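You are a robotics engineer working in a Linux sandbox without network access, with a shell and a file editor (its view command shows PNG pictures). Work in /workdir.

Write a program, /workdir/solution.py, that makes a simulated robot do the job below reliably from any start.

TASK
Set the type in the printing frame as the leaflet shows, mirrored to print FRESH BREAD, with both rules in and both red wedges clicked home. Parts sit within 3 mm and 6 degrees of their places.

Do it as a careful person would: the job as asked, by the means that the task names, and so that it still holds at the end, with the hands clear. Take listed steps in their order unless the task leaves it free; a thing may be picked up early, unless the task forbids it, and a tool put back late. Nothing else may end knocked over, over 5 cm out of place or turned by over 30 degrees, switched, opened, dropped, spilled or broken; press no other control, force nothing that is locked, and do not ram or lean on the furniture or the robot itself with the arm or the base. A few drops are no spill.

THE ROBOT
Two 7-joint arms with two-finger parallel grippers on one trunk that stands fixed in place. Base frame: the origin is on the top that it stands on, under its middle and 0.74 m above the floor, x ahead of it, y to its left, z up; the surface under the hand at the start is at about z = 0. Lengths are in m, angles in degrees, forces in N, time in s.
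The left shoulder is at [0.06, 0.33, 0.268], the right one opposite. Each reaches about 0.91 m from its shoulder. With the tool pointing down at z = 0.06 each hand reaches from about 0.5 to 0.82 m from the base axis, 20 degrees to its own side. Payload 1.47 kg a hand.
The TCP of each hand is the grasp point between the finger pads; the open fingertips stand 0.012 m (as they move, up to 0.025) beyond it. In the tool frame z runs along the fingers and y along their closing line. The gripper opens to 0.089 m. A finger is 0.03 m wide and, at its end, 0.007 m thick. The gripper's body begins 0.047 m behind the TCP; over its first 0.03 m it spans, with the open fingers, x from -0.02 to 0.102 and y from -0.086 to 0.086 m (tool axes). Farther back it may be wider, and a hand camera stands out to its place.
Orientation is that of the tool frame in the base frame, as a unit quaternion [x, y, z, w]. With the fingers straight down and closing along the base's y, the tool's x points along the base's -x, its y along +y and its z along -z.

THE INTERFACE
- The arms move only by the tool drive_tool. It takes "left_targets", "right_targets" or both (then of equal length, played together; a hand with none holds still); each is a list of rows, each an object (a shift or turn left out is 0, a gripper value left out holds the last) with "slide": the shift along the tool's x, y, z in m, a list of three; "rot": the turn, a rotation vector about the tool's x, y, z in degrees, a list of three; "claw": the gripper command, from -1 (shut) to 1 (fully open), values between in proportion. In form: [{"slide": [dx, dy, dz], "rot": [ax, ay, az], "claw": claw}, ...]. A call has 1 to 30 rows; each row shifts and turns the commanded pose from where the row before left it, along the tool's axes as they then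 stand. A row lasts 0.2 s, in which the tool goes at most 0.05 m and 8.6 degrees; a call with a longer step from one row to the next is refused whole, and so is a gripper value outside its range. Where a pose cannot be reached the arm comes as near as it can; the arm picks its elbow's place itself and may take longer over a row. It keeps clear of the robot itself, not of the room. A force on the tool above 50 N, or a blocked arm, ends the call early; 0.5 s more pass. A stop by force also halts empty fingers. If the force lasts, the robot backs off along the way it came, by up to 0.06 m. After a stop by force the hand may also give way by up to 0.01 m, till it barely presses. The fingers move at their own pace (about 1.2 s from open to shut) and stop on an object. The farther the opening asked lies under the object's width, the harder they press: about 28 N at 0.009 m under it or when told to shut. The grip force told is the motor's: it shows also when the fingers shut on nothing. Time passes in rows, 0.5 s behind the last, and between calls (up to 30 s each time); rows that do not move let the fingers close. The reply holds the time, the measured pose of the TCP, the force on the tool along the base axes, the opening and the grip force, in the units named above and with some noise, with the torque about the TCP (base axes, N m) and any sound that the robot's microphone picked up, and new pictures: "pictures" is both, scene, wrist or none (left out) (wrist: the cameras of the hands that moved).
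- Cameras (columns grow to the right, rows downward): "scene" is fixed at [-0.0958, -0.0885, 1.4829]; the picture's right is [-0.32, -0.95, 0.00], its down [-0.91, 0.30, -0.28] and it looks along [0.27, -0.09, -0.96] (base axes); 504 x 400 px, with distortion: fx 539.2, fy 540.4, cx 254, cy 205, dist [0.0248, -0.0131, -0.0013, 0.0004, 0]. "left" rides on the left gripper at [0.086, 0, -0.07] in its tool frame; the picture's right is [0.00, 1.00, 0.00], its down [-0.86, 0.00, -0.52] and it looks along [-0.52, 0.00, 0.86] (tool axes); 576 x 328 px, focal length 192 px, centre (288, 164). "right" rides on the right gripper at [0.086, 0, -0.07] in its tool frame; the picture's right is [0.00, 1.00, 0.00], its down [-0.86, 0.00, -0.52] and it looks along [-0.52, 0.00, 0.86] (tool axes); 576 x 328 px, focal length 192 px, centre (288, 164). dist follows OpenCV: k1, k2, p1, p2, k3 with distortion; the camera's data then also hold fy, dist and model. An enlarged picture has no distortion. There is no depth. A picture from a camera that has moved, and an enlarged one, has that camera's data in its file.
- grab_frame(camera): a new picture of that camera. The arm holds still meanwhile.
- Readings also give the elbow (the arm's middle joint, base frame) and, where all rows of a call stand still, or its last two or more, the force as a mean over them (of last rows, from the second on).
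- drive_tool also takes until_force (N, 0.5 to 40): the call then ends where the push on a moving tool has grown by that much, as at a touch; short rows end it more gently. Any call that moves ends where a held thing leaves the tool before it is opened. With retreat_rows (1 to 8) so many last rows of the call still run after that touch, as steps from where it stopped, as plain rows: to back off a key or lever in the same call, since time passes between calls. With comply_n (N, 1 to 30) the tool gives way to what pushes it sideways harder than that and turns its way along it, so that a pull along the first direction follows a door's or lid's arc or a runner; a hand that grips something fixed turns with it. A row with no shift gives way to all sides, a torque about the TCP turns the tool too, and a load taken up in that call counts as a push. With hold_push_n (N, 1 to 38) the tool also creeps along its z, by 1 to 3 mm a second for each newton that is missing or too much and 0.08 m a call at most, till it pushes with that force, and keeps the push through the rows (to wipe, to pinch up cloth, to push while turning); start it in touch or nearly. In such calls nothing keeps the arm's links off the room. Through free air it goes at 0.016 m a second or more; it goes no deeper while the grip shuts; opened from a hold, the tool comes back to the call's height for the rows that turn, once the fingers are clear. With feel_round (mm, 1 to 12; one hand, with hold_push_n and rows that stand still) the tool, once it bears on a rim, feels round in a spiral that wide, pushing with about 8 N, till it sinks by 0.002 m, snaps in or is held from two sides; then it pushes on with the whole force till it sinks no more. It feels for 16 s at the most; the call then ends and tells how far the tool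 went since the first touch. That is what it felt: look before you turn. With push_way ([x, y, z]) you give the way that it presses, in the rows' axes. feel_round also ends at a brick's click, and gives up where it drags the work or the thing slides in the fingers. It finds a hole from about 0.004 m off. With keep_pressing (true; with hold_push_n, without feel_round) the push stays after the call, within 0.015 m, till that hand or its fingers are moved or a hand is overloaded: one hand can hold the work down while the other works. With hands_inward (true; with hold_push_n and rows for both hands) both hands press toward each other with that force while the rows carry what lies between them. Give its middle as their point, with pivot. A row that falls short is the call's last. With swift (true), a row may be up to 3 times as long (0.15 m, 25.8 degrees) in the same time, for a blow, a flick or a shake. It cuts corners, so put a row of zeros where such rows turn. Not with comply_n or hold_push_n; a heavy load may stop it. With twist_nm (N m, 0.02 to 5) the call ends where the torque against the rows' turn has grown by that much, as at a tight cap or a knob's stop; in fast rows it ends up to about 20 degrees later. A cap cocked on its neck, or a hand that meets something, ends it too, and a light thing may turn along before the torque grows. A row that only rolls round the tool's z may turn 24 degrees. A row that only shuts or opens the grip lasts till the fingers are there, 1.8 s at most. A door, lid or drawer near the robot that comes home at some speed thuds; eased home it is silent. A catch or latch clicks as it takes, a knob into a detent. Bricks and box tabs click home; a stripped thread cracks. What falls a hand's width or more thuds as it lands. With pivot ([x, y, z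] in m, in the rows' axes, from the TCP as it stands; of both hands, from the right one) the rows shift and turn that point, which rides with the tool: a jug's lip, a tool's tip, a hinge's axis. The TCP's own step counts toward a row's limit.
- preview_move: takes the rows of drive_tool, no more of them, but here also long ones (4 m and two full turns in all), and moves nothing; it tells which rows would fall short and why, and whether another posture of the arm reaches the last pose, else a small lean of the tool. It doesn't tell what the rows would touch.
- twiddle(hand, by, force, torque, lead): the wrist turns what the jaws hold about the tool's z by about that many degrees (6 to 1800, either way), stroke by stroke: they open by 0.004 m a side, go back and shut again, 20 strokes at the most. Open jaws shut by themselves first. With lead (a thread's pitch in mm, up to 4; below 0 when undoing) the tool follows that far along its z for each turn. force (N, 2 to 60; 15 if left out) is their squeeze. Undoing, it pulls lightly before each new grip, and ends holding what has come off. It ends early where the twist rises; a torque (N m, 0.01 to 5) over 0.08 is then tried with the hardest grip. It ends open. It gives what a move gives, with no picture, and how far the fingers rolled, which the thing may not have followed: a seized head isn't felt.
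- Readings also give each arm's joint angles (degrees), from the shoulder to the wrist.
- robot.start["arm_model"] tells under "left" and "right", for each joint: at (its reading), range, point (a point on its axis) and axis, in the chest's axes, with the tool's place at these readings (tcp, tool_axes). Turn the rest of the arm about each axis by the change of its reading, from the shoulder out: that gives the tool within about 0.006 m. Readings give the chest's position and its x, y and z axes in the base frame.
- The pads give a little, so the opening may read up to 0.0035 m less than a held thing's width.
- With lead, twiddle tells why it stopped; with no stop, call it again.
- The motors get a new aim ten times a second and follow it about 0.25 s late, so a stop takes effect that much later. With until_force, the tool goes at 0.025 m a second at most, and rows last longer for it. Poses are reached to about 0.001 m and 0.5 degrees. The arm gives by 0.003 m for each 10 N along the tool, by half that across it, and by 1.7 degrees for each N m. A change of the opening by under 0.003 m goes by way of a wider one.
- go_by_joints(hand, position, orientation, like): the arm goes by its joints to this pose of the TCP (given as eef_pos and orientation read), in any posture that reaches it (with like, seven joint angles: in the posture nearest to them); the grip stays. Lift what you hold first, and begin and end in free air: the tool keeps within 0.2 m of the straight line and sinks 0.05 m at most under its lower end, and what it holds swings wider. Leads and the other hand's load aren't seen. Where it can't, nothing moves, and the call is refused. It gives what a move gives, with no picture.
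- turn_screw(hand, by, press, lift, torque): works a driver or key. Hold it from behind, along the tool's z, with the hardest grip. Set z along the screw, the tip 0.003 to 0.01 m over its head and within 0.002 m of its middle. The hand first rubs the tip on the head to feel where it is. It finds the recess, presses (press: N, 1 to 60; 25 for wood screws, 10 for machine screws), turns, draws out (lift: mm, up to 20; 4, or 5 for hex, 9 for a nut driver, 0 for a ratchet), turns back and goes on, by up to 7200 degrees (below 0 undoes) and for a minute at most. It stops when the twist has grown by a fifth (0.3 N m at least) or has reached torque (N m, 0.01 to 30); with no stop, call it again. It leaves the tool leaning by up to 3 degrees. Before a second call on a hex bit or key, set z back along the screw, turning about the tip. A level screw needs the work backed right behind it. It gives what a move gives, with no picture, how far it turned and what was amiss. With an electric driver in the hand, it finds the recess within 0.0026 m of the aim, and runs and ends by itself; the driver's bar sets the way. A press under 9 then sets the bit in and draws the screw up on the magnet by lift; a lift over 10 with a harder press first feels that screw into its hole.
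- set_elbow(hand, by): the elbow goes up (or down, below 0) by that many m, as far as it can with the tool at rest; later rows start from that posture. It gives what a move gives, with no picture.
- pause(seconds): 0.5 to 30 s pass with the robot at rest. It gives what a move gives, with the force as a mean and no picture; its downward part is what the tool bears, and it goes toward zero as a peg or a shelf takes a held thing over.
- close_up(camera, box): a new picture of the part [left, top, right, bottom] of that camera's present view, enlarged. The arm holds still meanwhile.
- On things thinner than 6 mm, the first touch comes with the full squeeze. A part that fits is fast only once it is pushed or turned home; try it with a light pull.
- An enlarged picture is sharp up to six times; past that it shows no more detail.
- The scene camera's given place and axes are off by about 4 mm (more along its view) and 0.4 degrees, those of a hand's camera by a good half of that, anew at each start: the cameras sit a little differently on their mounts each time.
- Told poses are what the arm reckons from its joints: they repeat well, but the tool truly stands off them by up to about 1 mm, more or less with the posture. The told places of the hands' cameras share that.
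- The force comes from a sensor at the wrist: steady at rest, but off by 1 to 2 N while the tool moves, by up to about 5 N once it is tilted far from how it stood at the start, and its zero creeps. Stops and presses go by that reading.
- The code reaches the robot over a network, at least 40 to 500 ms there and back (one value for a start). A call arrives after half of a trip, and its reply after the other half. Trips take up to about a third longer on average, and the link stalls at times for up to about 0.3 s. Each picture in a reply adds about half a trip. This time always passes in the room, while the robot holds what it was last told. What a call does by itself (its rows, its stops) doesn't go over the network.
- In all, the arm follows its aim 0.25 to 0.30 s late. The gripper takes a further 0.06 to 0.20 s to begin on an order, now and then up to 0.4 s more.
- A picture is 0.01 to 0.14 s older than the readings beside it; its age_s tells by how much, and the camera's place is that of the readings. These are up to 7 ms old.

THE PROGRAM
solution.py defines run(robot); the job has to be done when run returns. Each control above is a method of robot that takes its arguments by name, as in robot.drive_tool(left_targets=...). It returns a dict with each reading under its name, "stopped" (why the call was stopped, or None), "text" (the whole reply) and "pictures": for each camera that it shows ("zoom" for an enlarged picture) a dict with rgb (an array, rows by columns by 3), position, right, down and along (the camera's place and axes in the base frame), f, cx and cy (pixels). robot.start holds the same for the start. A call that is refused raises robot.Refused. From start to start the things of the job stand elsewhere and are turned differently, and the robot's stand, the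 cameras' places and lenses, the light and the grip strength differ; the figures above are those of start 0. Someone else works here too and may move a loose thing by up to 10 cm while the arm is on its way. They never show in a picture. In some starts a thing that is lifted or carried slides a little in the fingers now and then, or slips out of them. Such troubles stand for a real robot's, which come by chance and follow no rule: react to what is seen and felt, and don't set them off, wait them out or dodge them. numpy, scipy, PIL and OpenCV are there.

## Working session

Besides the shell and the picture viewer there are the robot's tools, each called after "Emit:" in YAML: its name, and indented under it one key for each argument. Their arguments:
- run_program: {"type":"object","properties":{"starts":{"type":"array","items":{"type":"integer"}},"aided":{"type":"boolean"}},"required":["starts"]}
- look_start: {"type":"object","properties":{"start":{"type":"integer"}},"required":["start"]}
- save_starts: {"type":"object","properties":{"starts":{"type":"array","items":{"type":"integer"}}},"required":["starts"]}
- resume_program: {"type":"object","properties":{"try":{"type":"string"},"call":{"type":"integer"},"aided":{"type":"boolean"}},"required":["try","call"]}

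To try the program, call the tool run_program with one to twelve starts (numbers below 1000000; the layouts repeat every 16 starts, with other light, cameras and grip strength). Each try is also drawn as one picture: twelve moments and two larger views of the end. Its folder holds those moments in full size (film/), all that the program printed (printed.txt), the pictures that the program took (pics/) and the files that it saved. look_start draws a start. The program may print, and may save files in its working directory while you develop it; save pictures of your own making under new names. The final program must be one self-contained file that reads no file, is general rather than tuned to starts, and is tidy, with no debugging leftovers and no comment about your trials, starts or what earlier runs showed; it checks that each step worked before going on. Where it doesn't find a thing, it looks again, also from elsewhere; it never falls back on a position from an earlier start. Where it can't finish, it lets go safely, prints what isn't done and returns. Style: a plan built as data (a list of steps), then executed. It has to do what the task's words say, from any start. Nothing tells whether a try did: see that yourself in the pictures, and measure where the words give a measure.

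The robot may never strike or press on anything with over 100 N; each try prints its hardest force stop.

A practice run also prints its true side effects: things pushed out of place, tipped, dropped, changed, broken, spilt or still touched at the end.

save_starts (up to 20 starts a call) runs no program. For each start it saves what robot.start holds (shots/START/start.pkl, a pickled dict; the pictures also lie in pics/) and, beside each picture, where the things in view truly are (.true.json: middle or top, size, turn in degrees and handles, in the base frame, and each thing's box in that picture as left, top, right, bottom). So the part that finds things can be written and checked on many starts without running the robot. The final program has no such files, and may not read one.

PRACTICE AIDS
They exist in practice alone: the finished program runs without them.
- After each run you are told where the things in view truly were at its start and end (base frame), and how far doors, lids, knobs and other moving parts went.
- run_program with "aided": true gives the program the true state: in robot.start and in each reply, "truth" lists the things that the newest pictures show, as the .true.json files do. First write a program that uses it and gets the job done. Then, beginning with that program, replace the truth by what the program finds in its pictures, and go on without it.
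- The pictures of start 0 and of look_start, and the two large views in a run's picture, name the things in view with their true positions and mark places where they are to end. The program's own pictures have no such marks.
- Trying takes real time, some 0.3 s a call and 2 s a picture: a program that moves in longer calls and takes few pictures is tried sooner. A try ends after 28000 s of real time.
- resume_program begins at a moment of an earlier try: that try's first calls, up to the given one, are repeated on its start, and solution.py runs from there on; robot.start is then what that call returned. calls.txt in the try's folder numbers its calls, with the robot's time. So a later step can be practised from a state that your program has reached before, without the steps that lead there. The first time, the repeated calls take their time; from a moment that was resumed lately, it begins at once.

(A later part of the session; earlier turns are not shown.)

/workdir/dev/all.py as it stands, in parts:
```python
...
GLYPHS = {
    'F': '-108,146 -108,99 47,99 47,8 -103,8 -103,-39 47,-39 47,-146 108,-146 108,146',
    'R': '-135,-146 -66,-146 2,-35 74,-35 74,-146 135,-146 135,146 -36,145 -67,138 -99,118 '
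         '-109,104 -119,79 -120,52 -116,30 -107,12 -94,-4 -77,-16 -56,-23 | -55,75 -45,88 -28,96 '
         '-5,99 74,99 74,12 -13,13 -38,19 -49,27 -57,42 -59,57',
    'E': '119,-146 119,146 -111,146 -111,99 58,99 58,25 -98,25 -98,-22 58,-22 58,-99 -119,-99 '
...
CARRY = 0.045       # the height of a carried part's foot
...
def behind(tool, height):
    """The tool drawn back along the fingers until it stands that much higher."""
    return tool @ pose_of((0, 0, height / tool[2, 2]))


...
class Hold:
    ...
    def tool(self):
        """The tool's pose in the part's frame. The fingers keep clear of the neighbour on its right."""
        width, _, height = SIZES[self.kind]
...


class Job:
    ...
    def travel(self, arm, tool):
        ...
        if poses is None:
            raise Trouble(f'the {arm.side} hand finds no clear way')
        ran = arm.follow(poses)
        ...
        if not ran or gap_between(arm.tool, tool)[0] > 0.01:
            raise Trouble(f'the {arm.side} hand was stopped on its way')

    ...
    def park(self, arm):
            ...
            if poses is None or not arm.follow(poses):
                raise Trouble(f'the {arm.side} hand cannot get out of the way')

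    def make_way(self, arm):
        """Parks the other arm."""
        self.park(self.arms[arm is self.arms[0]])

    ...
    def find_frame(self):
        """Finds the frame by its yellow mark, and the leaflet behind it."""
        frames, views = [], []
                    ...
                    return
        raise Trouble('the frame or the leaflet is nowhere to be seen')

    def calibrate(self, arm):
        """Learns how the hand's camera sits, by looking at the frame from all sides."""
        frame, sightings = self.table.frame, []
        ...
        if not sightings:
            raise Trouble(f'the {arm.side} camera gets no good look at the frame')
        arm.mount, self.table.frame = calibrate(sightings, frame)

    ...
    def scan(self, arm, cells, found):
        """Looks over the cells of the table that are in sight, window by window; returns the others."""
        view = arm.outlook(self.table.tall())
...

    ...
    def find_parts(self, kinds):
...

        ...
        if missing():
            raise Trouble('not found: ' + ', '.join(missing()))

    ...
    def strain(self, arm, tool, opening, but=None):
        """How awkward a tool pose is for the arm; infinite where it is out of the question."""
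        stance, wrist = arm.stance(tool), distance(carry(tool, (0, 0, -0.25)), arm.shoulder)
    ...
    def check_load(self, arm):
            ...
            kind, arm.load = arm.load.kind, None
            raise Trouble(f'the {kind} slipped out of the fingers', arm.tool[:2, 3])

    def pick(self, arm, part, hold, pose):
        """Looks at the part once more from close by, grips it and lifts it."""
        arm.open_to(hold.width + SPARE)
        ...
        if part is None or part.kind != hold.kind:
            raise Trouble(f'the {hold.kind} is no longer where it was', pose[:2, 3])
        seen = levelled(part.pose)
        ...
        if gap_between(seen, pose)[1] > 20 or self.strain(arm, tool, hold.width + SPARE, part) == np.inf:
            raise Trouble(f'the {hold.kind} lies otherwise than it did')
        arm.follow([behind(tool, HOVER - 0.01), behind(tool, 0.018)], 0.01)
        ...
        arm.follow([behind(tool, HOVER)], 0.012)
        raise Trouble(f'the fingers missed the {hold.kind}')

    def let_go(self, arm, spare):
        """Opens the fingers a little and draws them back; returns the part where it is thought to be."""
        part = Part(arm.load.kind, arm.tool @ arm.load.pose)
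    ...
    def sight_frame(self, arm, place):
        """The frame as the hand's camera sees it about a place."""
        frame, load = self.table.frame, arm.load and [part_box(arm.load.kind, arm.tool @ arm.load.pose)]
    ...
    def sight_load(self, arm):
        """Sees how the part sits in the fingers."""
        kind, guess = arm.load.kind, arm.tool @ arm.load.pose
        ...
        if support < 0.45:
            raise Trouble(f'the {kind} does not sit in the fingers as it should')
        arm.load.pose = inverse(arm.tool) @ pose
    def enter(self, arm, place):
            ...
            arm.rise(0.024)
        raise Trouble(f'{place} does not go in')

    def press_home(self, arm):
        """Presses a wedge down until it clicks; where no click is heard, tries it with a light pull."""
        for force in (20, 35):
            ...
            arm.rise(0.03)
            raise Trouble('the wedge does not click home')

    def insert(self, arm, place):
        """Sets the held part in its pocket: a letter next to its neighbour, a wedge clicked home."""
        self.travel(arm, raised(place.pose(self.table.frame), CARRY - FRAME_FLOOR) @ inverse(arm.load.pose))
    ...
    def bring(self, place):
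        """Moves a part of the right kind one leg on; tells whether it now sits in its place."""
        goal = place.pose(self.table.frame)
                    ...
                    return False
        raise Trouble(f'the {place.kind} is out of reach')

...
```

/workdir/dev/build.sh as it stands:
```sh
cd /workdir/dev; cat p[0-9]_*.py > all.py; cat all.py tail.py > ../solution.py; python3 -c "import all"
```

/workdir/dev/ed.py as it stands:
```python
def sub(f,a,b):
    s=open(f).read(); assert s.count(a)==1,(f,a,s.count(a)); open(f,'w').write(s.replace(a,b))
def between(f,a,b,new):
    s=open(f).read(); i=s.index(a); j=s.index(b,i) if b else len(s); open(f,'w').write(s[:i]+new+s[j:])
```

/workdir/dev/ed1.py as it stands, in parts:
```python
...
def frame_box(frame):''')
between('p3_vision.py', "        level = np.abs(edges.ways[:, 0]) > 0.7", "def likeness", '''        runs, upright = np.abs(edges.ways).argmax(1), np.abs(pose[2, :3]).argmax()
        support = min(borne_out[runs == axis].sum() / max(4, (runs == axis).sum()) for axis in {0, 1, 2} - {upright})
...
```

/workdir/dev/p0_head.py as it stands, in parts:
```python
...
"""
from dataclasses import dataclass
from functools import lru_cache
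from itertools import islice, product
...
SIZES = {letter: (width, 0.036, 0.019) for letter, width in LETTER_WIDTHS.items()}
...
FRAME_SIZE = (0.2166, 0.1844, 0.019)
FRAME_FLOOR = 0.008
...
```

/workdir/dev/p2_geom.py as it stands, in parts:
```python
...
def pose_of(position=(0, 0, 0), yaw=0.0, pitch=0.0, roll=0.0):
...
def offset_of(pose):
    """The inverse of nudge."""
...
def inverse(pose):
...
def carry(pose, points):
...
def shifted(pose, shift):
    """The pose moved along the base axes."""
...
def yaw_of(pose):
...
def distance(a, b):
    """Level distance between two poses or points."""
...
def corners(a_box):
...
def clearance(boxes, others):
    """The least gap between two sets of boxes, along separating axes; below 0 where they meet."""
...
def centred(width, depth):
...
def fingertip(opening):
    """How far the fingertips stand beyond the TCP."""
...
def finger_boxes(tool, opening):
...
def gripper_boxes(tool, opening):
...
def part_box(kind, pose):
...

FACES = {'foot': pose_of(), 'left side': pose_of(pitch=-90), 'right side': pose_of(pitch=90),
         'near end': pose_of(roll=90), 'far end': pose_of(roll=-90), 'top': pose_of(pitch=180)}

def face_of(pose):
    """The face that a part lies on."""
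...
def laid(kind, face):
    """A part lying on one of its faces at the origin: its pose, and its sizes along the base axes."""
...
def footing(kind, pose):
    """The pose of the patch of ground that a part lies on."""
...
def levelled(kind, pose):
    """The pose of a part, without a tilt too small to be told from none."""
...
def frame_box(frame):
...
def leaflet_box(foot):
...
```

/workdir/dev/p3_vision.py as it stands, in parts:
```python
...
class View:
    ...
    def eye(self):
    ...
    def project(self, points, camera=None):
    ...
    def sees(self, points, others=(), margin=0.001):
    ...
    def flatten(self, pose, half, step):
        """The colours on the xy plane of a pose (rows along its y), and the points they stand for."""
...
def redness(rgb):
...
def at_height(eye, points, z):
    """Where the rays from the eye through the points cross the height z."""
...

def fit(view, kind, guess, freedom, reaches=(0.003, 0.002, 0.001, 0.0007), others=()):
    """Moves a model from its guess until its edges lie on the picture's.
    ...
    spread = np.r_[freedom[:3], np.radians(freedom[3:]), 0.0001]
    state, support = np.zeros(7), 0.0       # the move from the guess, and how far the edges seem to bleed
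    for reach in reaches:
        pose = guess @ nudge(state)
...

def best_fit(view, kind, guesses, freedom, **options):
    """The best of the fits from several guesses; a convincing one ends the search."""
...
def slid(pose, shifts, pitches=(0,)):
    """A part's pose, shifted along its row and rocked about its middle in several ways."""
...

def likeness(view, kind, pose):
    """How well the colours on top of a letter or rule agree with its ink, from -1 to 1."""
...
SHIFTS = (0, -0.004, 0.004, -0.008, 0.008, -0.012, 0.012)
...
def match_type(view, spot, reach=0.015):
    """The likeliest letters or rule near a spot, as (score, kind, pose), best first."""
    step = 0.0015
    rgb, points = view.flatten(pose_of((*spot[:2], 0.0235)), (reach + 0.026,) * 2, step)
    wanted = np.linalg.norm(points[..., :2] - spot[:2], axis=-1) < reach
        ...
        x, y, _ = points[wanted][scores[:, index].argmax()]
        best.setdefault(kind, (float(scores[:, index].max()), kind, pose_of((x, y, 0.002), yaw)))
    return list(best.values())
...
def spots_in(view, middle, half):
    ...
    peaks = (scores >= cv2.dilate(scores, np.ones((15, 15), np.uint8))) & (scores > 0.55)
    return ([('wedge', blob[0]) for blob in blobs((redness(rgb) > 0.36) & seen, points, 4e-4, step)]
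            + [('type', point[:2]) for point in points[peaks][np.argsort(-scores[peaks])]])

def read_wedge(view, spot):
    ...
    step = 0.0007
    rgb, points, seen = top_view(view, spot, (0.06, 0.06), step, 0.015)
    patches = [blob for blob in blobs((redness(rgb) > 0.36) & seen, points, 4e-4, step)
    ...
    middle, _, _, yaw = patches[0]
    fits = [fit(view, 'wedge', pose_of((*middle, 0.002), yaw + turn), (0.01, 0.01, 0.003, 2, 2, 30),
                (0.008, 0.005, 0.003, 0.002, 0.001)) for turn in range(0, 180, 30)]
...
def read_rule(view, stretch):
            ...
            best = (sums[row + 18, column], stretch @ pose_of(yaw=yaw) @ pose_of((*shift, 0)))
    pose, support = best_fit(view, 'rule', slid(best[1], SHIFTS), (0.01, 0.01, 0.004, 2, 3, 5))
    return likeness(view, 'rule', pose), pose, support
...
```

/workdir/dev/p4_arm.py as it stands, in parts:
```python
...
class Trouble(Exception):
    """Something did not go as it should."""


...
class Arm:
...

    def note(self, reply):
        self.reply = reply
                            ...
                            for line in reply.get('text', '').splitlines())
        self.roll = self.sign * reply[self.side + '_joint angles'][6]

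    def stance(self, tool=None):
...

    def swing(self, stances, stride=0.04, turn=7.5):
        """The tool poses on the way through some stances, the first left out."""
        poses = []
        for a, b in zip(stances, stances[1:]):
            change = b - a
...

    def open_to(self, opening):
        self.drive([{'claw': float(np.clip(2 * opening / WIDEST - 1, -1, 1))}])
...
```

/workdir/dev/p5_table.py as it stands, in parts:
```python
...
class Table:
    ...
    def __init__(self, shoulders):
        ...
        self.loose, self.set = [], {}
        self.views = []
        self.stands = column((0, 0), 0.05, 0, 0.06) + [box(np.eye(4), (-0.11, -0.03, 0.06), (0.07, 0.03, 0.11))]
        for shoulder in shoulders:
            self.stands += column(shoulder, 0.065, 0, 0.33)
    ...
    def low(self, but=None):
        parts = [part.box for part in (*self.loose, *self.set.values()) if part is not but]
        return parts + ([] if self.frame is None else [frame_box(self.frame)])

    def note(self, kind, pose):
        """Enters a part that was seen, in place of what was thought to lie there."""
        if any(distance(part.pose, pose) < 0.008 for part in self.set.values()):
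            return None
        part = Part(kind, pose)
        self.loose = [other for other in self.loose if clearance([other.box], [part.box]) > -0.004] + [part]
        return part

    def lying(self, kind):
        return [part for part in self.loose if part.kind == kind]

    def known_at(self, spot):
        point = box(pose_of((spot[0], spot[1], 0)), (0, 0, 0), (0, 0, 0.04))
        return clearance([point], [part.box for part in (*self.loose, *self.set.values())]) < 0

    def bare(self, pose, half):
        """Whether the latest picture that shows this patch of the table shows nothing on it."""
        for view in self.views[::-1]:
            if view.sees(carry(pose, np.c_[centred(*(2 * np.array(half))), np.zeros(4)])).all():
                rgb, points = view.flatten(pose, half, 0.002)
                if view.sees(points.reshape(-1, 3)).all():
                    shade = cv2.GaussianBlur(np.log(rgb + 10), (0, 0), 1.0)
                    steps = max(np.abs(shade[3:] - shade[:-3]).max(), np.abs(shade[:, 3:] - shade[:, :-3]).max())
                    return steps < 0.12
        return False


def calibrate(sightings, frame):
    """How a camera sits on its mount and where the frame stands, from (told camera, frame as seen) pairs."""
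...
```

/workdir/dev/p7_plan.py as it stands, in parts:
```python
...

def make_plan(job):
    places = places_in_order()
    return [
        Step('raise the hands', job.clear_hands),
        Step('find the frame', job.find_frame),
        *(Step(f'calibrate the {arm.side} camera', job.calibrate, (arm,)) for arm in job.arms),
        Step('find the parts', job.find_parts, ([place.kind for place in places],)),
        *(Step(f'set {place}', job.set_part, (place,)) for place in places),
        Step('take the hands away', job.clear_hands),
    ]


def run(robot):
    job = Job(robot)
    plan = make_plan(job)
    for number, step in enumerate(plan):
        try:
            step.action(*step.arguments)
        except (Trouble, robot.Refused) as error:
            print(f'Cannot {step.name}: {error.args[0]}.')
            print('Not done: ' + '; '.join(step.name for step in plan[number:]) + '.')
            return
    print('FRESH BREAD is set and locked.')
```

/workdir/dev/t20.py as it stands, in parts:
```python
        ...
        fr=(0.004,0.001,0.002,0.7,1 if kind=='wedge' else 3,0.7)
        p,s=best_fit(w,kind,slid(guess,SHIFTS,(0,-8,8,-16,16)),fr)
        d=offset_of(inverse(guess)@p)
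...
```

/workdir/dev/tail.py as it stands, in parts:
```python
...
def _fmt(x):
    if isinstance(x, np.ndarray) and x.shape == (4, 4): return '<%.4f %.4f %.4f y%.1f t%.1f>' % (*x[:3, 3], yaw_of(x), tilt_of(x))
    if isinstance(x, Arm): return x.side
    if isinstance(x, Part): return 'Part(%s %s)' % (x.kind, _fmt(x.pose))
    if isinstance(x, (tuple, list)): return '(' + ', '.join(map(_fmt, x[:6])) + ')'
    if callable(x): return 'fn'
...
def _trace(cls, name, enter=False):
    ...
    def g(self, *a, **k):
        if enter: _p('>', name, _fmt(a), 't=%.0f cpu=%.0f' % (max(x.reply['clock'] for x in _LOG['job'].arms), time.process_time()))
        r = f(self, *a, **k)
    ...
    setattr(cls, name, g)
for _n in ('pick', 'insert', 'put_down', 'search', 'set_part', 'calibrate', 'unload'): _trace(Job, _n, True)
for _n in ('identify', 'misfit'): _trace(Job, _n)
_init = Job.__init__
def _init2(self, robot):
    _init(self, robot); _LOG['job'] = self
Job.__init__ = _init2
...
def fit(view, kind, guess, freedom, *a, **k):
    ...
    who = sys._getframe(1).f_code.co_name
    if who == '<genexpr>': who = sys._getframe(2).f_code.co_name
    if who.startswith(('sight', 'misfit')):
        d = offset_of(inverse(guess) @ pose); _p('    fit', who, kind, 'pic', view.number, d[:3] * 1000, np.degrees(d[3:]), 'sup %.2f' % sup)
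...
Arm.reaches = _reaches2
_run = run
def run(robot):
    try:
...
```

View /tmp/a.png

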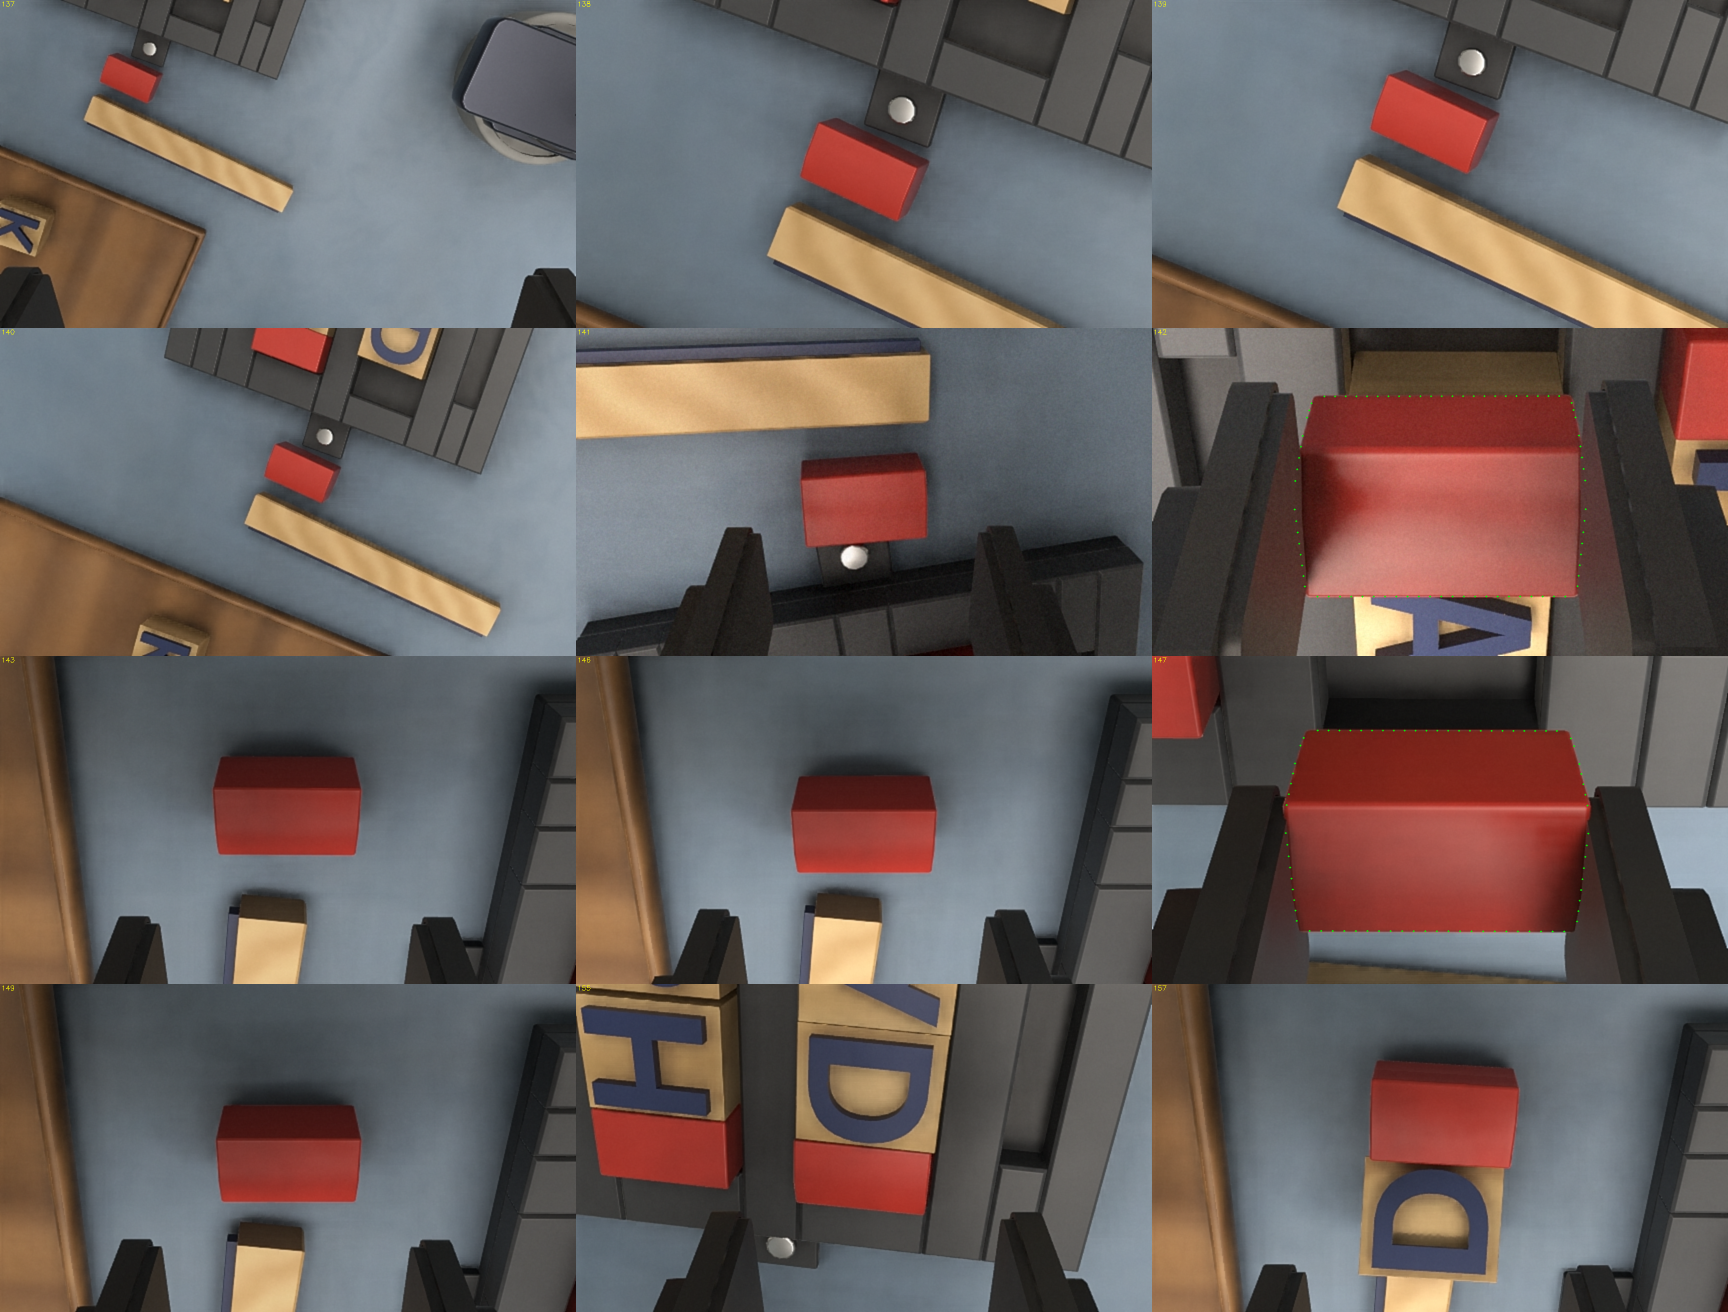

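```bash
cd /workdir/dev && cat > ed2.py <<'EOF'
from ed import *
# ---- vision
sub('p3_vision.py', "def fit(view, kind, guess, freedom, reaches=(0.003, 0.002, 0.001, 0.0007), others=()):", "def fit(view, kind, guess, freedom, reaches=(0.003, 0.002, 0.001, 0.0007), others=(), start=np.eye(4)):")
sub('p3_vision.py', "    state, support = np.zeros(7), 0.0       # the move from the guess, and how far the edges seem to bleed\n", "    state, support = np.r_[offset_of(start), 0.0], 0.0      # the last entry is how far edges seem to bleed\n")
between('p3_vision.py', "def best_fit(", "def likeness", '''def best_fit(view, kind, guess, freedom, shifts, pitches=(0,), **options):
    """Fits a part from starts that are shifted along its row and rocked, until one is convincing."""
    middle, best = pose_of((0, 0, 0.015)), (guess, -1.0)
    for pitch, x in product(pitches, shifts):
        start = middle @ pose_of((x, 0, 0), pitch=pitch) @ inverse(middle)
        pose, support = fit(view, kind, guess, freedom, start=start, **options)
        if support > best[1] + 0.1:
            best = (pose, support)
        if best[1] > 0.7:
            break
    return best


''')
sub('p3_vision.py', "best_fit(view, 'rule', slid(best[1], SHIFTS), (0.01, 0.01, 0.004, 2, 3, 5))", "best_fit(view, 'rule', best[1], (0.01, 0.01, 0.004, 2, 3, 5), SHIFTS)")
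sub('p3_vision.py', "rgb, points = view.flatten(pose_of((*spot[:2], 0.0235)), (reach + 0.026,) * 2, step)", "rgb, points = view.flatten(pose_of(spot + [0, 0, 0.0215]), (reach + 0.026,) * 2, step)")
sub('p3_vision.py', "pose_of((x, y, 0.002), yaw)))", "pose_of((x, y, spot[2]), yaw)))")
sub('p3_vision.py', "top_view(view, spot, (0.06, 0.06), step, 0.015)", "top_view(view, spot, (0.06, 0.06), step, spot[2] + 0.013)")
sub('p3_vision.py', "pose_of((*middle, 0.002), yaw + turn)", "pose_of((*middle, spot[2]), yaw + turn)")
# ---- arm
sub('p4_arm.py', '''        self.roll = self.sign * reply[self.side + '_joint angles'][6]
''', '''        joints = reply[self.side + '_joint angles']
        self.roll = self.sign * joints[6]
        self.swivel = abs(joints[2])        # how far the elbow has wandered out of the arm's upright plane
''')
sub('p4_arm.py', '''    def swing(self, stances, stride=0.04, turn=7.5):
        """The tool poses on the way through some stances, the first left out."""
        poses = []
''', '''    def swing(self, stances):
        """The tool poses on the way through some stances, the first left out; closer together with a load."""
        stride, turn = (0.025, 6.0) if self.load else (0.04, 7.5)
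        poses = []
''')
sub('p4_arm.py', '''    def open_to(self, opening):''', '''    def straighten(self):
        """Brings the elbow back over the line from the shoulder to the hand, which stays where it is."""
        bearing, _, _, twist = self.stance()[:4]
        try:
            self.note(self.robot.go_by_joints(
                hand=self.side, position=self.tool[:3, 3].tolist(),
                orientation=Rotation.from_matrix(self.tool[:3, :3]).as_quat().tolist(),
                like=[-self.sign * bearing, -20, 0, 115, 0, 90, self.sign * twist]))
        except self.robot.Refused:
            pass        # the arm can go on working as it stands

    def open_to(self, opening):''')
# ---- table
sub('p5_table.py', '''        return parts + ([] if self.frame is None else [frame_box(self.frame)])
''', '''        return parts + [self.top] + ([] if self.frame is None else [frame_box(self.frame)])
''')
sub('p5_table.py', '''        self.views = []
''', '''        self.views = []
        self.top = box(np.eye(4), (-1, -1.5, -0.05), (1.5, 1.5, -0.001))
''')
between('p5_table.py', "    def note(self", "    def bare(", '''    def note(self, kind, pose):
        """Enters a part that was seen, in place of what was thought to lie there."""
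        part = Part(kind, pose)
        if clearance([part.box], [other.box for other in self.set.values()]) < -0.007:
            return None
        self.loose = [other for other in self.loose if clearance([other.box], [part.box]) > -0.005] + [part]
        return part

    def forget(self, spot):
        """Drops the loose parts about a spot where something went wrong."""
        self.loose = [part for part in self.loose if clearance([part.box], column(spot[:2], 0.04, 0, 0.05)) > 0]

    def lying(self, kind):
        return [part for part in self.loose if part.kind == kind]

    def on_frame(self, spot):
        return bool((np.abs(carry(inverse(self.frame), (*spot[:2], 0))[:2]) < np.array(FRAME_SIZE[:2]) / 2).all())

    def known(self, eye, point):
        """Whether the ray from the eye through a point meets the middle of a part that is known."""
        for part in (*self.loose, *self.set.values()):
            middle, half = part.box
            hit = at_height(eye, point, middle[2, 3] + 0.005)
            if (np.abs(carry(inverse(middle), hit)) < np.maximum(half - 0.004, 0.009)).all():
                return True
        return False

''')
EOF
python3 ed2.py && cat > p6_job.py <<'EOF'


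# ---------------------------------------------------------------- the job

HIGH = 0.32         # a height of the TCP that clears everything
HOVER = 0.045       # how far short of a grasp the hand stops to look
SPARE = 0.011       # how much wider than a part the fingers open
TIPPING = -30       # the tool's lean for taking a part that it is to turn up by a right angle
PARK = (55, 0.36, HIGH)

# Where the hands look from, round by round: bearing toward their own side, radius and height.
LOOKOUTS = [[(-50, 0.38, HIGH), (0, 0.36, HIGH), (50, 0.36, HIGH)],
            [(-25, 0.26, HIGH), (25, 0.26, HIGH)],
            [(-70, 0.28, HIGH), (-25, 0.48, HIGH), (25, 0.48, HIGH), (80, 0.30, HIGH)]]


def behind(tool, height):
    """The tool drawn back along the fingers until it stands that much higher."""
    return tool @ pose_of((0, 0, height / tool[2, 2]))


def raised(pose, height):
    return shifted(pose, (0, 0, height))


def carrying_height(kind):
    """Low, so that a part that slips has no long fall, yet clear of the set type even if it sags."""
    return 0.039 + 0.06 * SIZES[kind][0]


@dataclass(frozen=True)
class Hold:
    """A way to grip a part that lies on some face: the tool's turn against it, and its lean."""
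    kind: str
    face: str
    turn: int
    pitch: int

    @property
    def width(self):
        return laid(self.kind, self.face)[1][1 if self.turn % 180 == 0 else 0]

    @property
    def tool(self):
        """The tool's pose in the part's frame. The fingers keep clear of the neighbour on its right."""
        pose, (width, _, height) = laid(self.kind, self.face)
        depth = 0.007 - 0.006 * abs(np.sin(np.radians(self.pitch)))
        if self.pitch == TIPPING:
            tip = carry(pose, (0, 0, 0.0125))
        elif self.face == 'foot':
            tip = (min(0.0, width / 2 - 0.0165) if self.turn % 180 == 0 else 0.0, 0, SIZES[self.kind][2] - depth)
        else:
            tip = (0, 0, height - depth)
        return (inverse(pose) @ pose_of(tip, self.turn) @ DOWN @ pose_of(pitch=self.pitch)
                @ pose_of((0, 0, -fingertip(self.width))))


@dataclass(frozen=True, eq=False)
class Move:
    """An arm takes a part from one pose to another."""
    strain: float
    arm: Arm
    part: Part
    hold: Hold
    start: np.ndarray
    end: np.ndarray = None


def easiest_first(moves):
    return sorted((move for move in moves if move.strain < np.inf), key=lambda move: move.strain)


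class Job:
    def __init__(self, robot, places):
        self.places = places
        self.arms = [Arm(robot, side) for side in ('left', 'right')]
        self.table = Table([arm.shoulder for arm in self.arms])

    # ------------------------------------------------------------ getting about

    def room(self, arm, tools, opening, but=None):
        """The least gaps that the arm leaves to the tall things and to the low ones, in any of these tool poses."""
        hands, forearms = zip(*(arm.boxes(tool, opening) for tool in tools))
        leaflet = [] if self.table.leaflet is None else [leaflet_box(self.table.leaflet)]
        return np.array([min(clearance(sum(hands, []), self.table.tall()), clearance(forearms, leaflet)),
                         clearance(sum(hands, []), self.table.low(but))])

    def route(self, arm, tool, beyond=()):
        """Tool poses that lead, as low as may be, clear of everything to a pose, within reach of those beyond."""
        start, goal = arm.stance(), arm.stance(tool)
        needed = np.minimum((0.015, 0.006), self.room(arm, [arm.tool, tool], arm.opening) - 0.002)
        level = max(start[HEIGHT], goal[HEIGHT])
        groups = [] if self.table.leaflet is None else [[[start, goal]]]
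        for height in [level] + [h for h in (0.13, 0.2, HIGH) if h > level] if groups else [HIGH]:
            groups.append([[start, np.r_[start[BEARING], radius or start[RADIUS], height, first[TWIST:]],
                            np.r_[goal[BEARING], radius or goal[RADIUS], height, second[TWIST:]], goal]
                           for radius in (None, 0.36, 0.28, 0.21)
                           for first, second in ((start, goal), (start, start), (goal, goal))])
        for ways in groups:
            clear = (poses for poses in (arm.swing(way) or [tool] for way in ways)
                     if (self.room(arm, poses, arm.opening) >= needed).all())
            poses = next(clear, None)
            if poses is not None and arm.reaches([*poses, *beyond]):
                return poses
        return None

    def go(self, arm, tool):
        """Takes a hand to a pose, if there is a way."""
        poses = self.route(arm, tool)
        if poses is None:
            return False
        ran = arm.follow(poses)
        self.check_load(arm)
        if not ran or gap_between(arm.tool, tool)[0] > 0.01:
            raise Trouble(f'the {arm.side} hand was stopped on its way')
        return True

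    def travel(self, arm, tool):
        self.make_way(arm)
        if not self.go(arm, tool):
            raise Trouble(f'the {arm.side} hand finds no clear way')

    def visit(self, stops):
        """Takes the open hands to one (arm, tool pose) after another, leaving out those without a way."""
        for arm, tool in stops:
            self.make_way(arm)
            if self.go(arm, tool):
                if arm.opening < WIDEST - 0.005:
                    arm.open_to(WIDEST)
                yield arm

    def lookout(self, arm, bearing, radius, height):
        return arm.tool_at([arm.sign * bearing, radius, height, 0, 0, 15, 0])

    def park(self, arm):
        spot = self.lookout(arm, *PARK)
        if distance(arm.tool, spot) > 0.02 and not self.go(arm, spot):
            raise Trouble(f'the {arm.side} hand cannot get out of the way')
        if arm.swivel > 30:
            arm.straighten()

    def make_way(self, arm):
        """Parks the other arm."""
        self.park(self.arms[arm is self.arms[0]])

    def inmost_first(self):
        return sorted(self.arms, key=lambda arm: arm.sign * arm.tool[1, 3])

    def clear_hands(self):
        for arm in self.inmost_first()[::-1]:
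            self.park(arm)

    def strain(self, arm, tool, opening, but=None):
        """How awkward a tool pose is for the arm; infinite where it is out of the question."""
        stance, wrist = arm.stance(tool), distance(carry(tool, (0, 0, -0.25)), arm.shoulder)
        across = -arm.sign * stance[BEARING]
        if (abs(stance[TWIST]) > 165 or tool[2, 2] > -0.4 or not 0.175 < wrist < 0.71
                or (across > 76 and wrist > 0.42) or self.room(arm, [tool], opening, but).min() < -0.0005):
            return np.inf
        tight = 0.02 - clearance(gripper_boxes(tool, opening), self.table.tall())
        return ((stance[TWIST] / 150) ** 2 + np.linalg.norm(stance[4:]) / 8 + 100 * max(0, tight)
                + 40 * max(0, 0.22 - wrist) + 20 * max(0, wrist - 0.62) + max(0, across - 68) / 4)

    def viewpoints(self, arms, target):
        """Easy poses from which a hand's camera looks at a target, one to a side, as (arm, tool pose)."""
        stops = []
        for arm, turn in product(arms, (0, 90, 180, 270)):
            options = []
            for pitch, height in product((0, 20), (0.22, 0.26, 0.32)):
                tool = pose_of(yaw=yaw_of(target) + turn) @ DOWN @ pose_of(pitch=pitch)
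                camera = tool @ arm.camera
                ray = camera[:3, 2] - 0.12 * camera[:3, 1]
                tool[:3, 3] = target[:3, 3] + ray * (height / ray[2]) - camera[:3, 3]
                if self.room(arm, [tool], WIDEST).min() > 0.02:
                    options.append((self.strain(arm, tool, WIDEST) + 10 * height, arm, tool))
            stops += sorted(options, key=lambda option: option[0])[:1]
        return [(arm, tool) for cost, arm, tool in sorted(stops, key=lambda stop: stop[0]) if cost < np.inf]

    # ------------------------------------------------------------ finding things

    def find_frame(self):
        """Finds the frame by its yellow mark, and the leaflet behind it."""
        frames, views = [], []
        for lookout in sum(LOOKOUTS, []):
            for arm in self.visit((arm, self.lookout(arm, *lookout)) for arm in self.arms):
                views.append(arm.enlarge(np.r_[0, 0, arm.size], self.table.tall()))
                frames += [read_frame(views[-1], *mark) for mark in marks_in(views[-1])]
            pose, support = max(frames, key=lambda reading: reading[1], default=(None, 0.0))
            if support > 0.6:
                self.table.frame = pose_of((*pose[:2, 3], 0), yaw_of(pose))
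                score, foot = max((read_leaflet(view, self.table.frame) for view in views), key=lambda r: r[0])
                if score > 0.05:
                    self.table.leaflet = foot
                    return
        raise Trouble('the frame or the leaflet is nowhere to be seen')

    def calibrate(self, arm):
        """Learns how the hand's camera sits, by looking at the frame from all sides."""
        frame, sightings = self.table.frame, []
        for _ in self.visit(sorted(self.viewpoints([arm], frame), key=lambda stop: arm.stance(stop[1])[TWIST])):
            view = arm.look(corners(frame_box(frame)), self.table.tall())
            fits = [fit(view, 'frame', frame @ pose_of((x, 0, 0)), (0.01, 0.01, 0.005, 0.5, 0.5, 2),
                        (0.006, 0.004, 0.002, 0.001, 0.001)) for x in (-0.006, 0, 0.006)]
            pose, support = max(fits, key=lambda result: result[1])
            if support > 0.55:
                sightings.append((view.told, inverse(view.camera) @ pose))
        if not sightings:
            raise Trouble(f'the {arm.side} camera gets no good look at the frame')
        arm.mount, self.table.frame = calibrate(sightings, frame)

    def missing(self):
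        """The kinds of which too few are known to fill the empty places."""
        wanted = [place.kind for place in self.places if place not in self.table.set]
        return [kind for kind in sorted(set(wanted)) if len(self.table.lying(kind)) < wanted.count(kind)]

    def identify(self, arm, sort, spot):
        """Takes a close look at a spot of the ground, and enters the part that lies there."""
        screens = self.table.tall()
        view = arm.look(around(spot, 0.04), screens)
        if sort == 'wedge':
            pose, support = read_wedge(view, spot) or (None, 0.0)
            return self.table.note('wedge', pose) if support > 0.55 else None
        matches = match_type(view, spot)
        like, kind, pose, support = read_letter(view, matches)
        stretch = next((pose for score, kind, pose in matches[:2] if kind == 'rule' and score > 0.5), None)
        if like < 0.8 and stretch is not None:
            view = arm.look(corners(box(stretch, (-0.16, -0.02, 0), (0.16, 0.02, 0.03))), screens)
            kind, (like, pose, support) = 'rule', read_rule(view, stretch)
        return self.table.note(kind, pose) if like > 0.8 and support > 0.4 else None

    def scan(self, arm, cells, thorough=False):
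        """Looks over the cells of the table that are in sight, window by window; returns the others."""
        view = arm.outlook(self.table.tall())
        patches = cells[:, None] + np.c_[centred(0.056, 0.056), np.zeros(4)]
        pixels = view.project(patches)
        usable = (view.sees(patches.reshape(-1, 3)).reshape(-1, 4).all(1)
                  & (np.linalg.norm(cells[:, :2] - view.eye[:2], axis=1) < 1.1 * view.eye[2]))
        span = arm.size * np.clip(0.14 / view.eye[2], 1 / 3, 1)
        lows = np.array(list(product(np.linspace(0, 1, 13), repeat=2))) * (arm.size - span)
        within = usable & ((pixels.min(1) > lows[:, None]) & (pixels.max(1) < lows[:, None] + span)).all(2)
        unseen = np.ones(len(cells), bool)
        while (thorough or self.missing()) and (within & unseen).sum(1).max() >= min(6, 1 + unseen.sum() // 60):
            best = (within & unseen).sum(1).argmax()
            view = arm.enlarge(np.r_[lows[best], lows[best] + span], self.table.tall())
            self.table.views.append(view)
            low, high = cells[within[best], :2].min(0), cells[within[best], :2].max(0)
            spots = spots_in(view, (low + high) / 2, (high - low) / 2 + 0.02)
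            for sort, point in islice((spot for spot in spots if not self.table.known(view.eye, spot[1])), 8):
                ground = 0.014 if self.table.on_frame(point) else 0.002
                self.identify(arm, sort, at_height(view.eye, point, ground + 0.0215) - [0, 0, 0.0215])
            unseen &= ~within[best]
        return cells[unseen]

    def find_parts(self, near=None):
        """Looks from one place after another until no part is missing, first about the spot near."""
        grid = np.array(list(product(np.arange(0, 0.7, 0.025), np.arange(-0.85, 0.86, 0.025), [0.022])))
        reach = np.min([np.linalg.norm(grid[:, :2] - arm.shoulder, axis=1) for arm in self.arms], 0)
        grid = grid[(reach > 0.09) & (reach < 0.62)]
        if near is not None:
            self.table.forget(near)
            for arm in islice(self.visit(self.viewpoints(self.arms, pose_of((*near[:2], 0)))), 4):
                self.scan(arm, grid[np.linalg.norm(grid[:, :2] - near[:2], axis=1) < 0.14], thorough=True)
                if not self.missing():
                    return
        for aside in (0, 10):
            cells = grid
            stops = [(arm, self.lookout(arm, bearing + aside, radius, height))
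                     for group in LOOKOUTS for arm in self.inmost_first() for bearing, radius, height in group]
            for arm in self.visit(stop for stop in stops if self.missing()
                                  and any(distance(cell, stop[1]) < 0.3 for cell in cells)):
                cells = self.scan(arm, cells)
        if self.missing():
            raise Lost('not found: ' + ', '.join(self.missing()))

    # ------------------------------------------------------------ choosing a way

    def grasps(self, part, turns, pitches):
        """The ways to grip a part and nothing else, as moves without an end."""
        moves = []
        for spin in (0, 180) if part.kind in ('rule', 'wedge') else (0,):
            pose = levelled(part.kind, part.pose) @ pose_of(yaw=spin)
            for arm, turn, pitch in product(self.arms, turns, pitches):
                hold = Hold(part.kind, face_of(pose), turn, pitch)
                if hold.width < 0.06 and self.fingers_fit(part, hold, pose):
                    strain = self.strain(arm, pose @ hold.tool, hold.width + SPARE, part)
                    moves.append(Move(strain, arm, part, hold, pose))
        return easiest_first(moves)

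    def fingers_fit(self, part, hold, pose):
        """Whether the fingers can go round a part and close on it without touching anything else."""
        fingers = [finger for spare in (-0.004, SPARE) for finger in finger_boxes(pose @ hold.tool, hold.width + spare)]
        return clearance(fingers, self.table.low(part)) > -0.001

    def moves(self, grasps, end):
        """The grasps that can also put their part at the end."""
        return easiest_first(
            replace(move, end=end, strain=move.strain + self.strain(move.arm, end @ move.hold.tool,
                                                                    move.hold.width + 0.006, move.part))
            for move in grasps)

    def doable(self, moves):
        """The first of the moves that its arm agrees to, or None."""
        refused = set()
        for move in islice((move for move in moves if (move.arm, move.hold) not in refused), 12):
            self.make_way(move.arm)
            first, last = move.start @ move.hold.tool, move.end @ move.hold.tool
            if not self.route(move.arm, behind(first, HOVER), [first]):
                refused.add((move.arm, move.hold))
            elif self.route(move.arm, raised(last, HOVER), [last]):
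                return move
        return None

    def bare_spots(self, part, face, goal):
        """Poses for a part on the bare table, those on its way to the goal first."""
        spots = sorted(product(np.arange(0.14, 0.5, 0.03), np.arange(-0.54, 0.55, 0.03)),
                       key=lambda spot: distance(spot, part.pose) + distance(spot, goal))
        pose, size = laid(part.kind, face)
        for spot, yaw in product(spots, range(0, 360, 45)):
            ground = pose_of((*spot, 0), yaw)
            others = self.table.tall() + [other for other in self.table.low(part) if other is not self.table.top]
            if (clearance([part_box(part.kind, ground @ pose)], others) > 0.025
                    and self.table.bare(ground, size[:2] / 2 + 0.015)):
                yield ground @ pose

    def leads_on(self, part, goal):
        """Whether a part is easy to take to the goal from where it lies, or else to turn up."""
        if face_of(part.pose) == 'foot':
            return any(move.strain < 2.5 for move in self.moves(self.grasps(part, (0, 180), (0,)), goal))
        return any(move.strain < 6 for move in self.grasps(part, (0, 90, 180, 270), (TIPPING,)))

    def detours(self, part, goal):
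        """Moves that lay a part where it is better off: a quarter turn nearer to upright, or easier to take."""
        face = face_of(part.pose)
        better = {'foot': [], 'top': ['left side', 'right side', 'near end', 'far end']}.get(face, ['foot'])
        plans = [(new, (TIPPING,)) for new in better] + [(face, (0, -12, 12, -24, 24))]
        for new, pitches in plans:
            grasps = self.grasps(part, (0, 90, 180, 270), pitches)
            options = (self.moves(grasps, rest)[:3] for rest in islice(self.bare_spots(part, new, goal), 600))
            good = (moves for moves in options if moves and self.leads_on(Part(part.kind, moves[0].end), goal))
            for moves in islice(good, 5 if grasps and new != face else 40 if grasps else 0):
                yield from moves

    # ------------------------------------------------------------ handling

    def check_load(self, arm):
        if arm.load and arm.opening < min(SIZES[arm.load.kind][:2]) - 0.006:
            kind, arm.load = arm.load.kind, None
            raise Trouble(f'the {kind} slipped out of the fingers', arm.tool[:3, 3])

    def sight_part(self, arm, part):
        """Looks at a loose part anew; returns what lies there now, if anything."""
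        self.table.loose.remove(part)
        spot = footing(part.kind, part.pose)[:3, 3]
        if part.kind != 'rule':
            return self.identify(arm, 'wedge' if part.kind == 'wedge' else 'type', spot)
        view = arm.look(corners((part.box[0], part.box[1] + [0.025, 0.01, 0])))
        like, pose, support = read_rule(view, part.pose)
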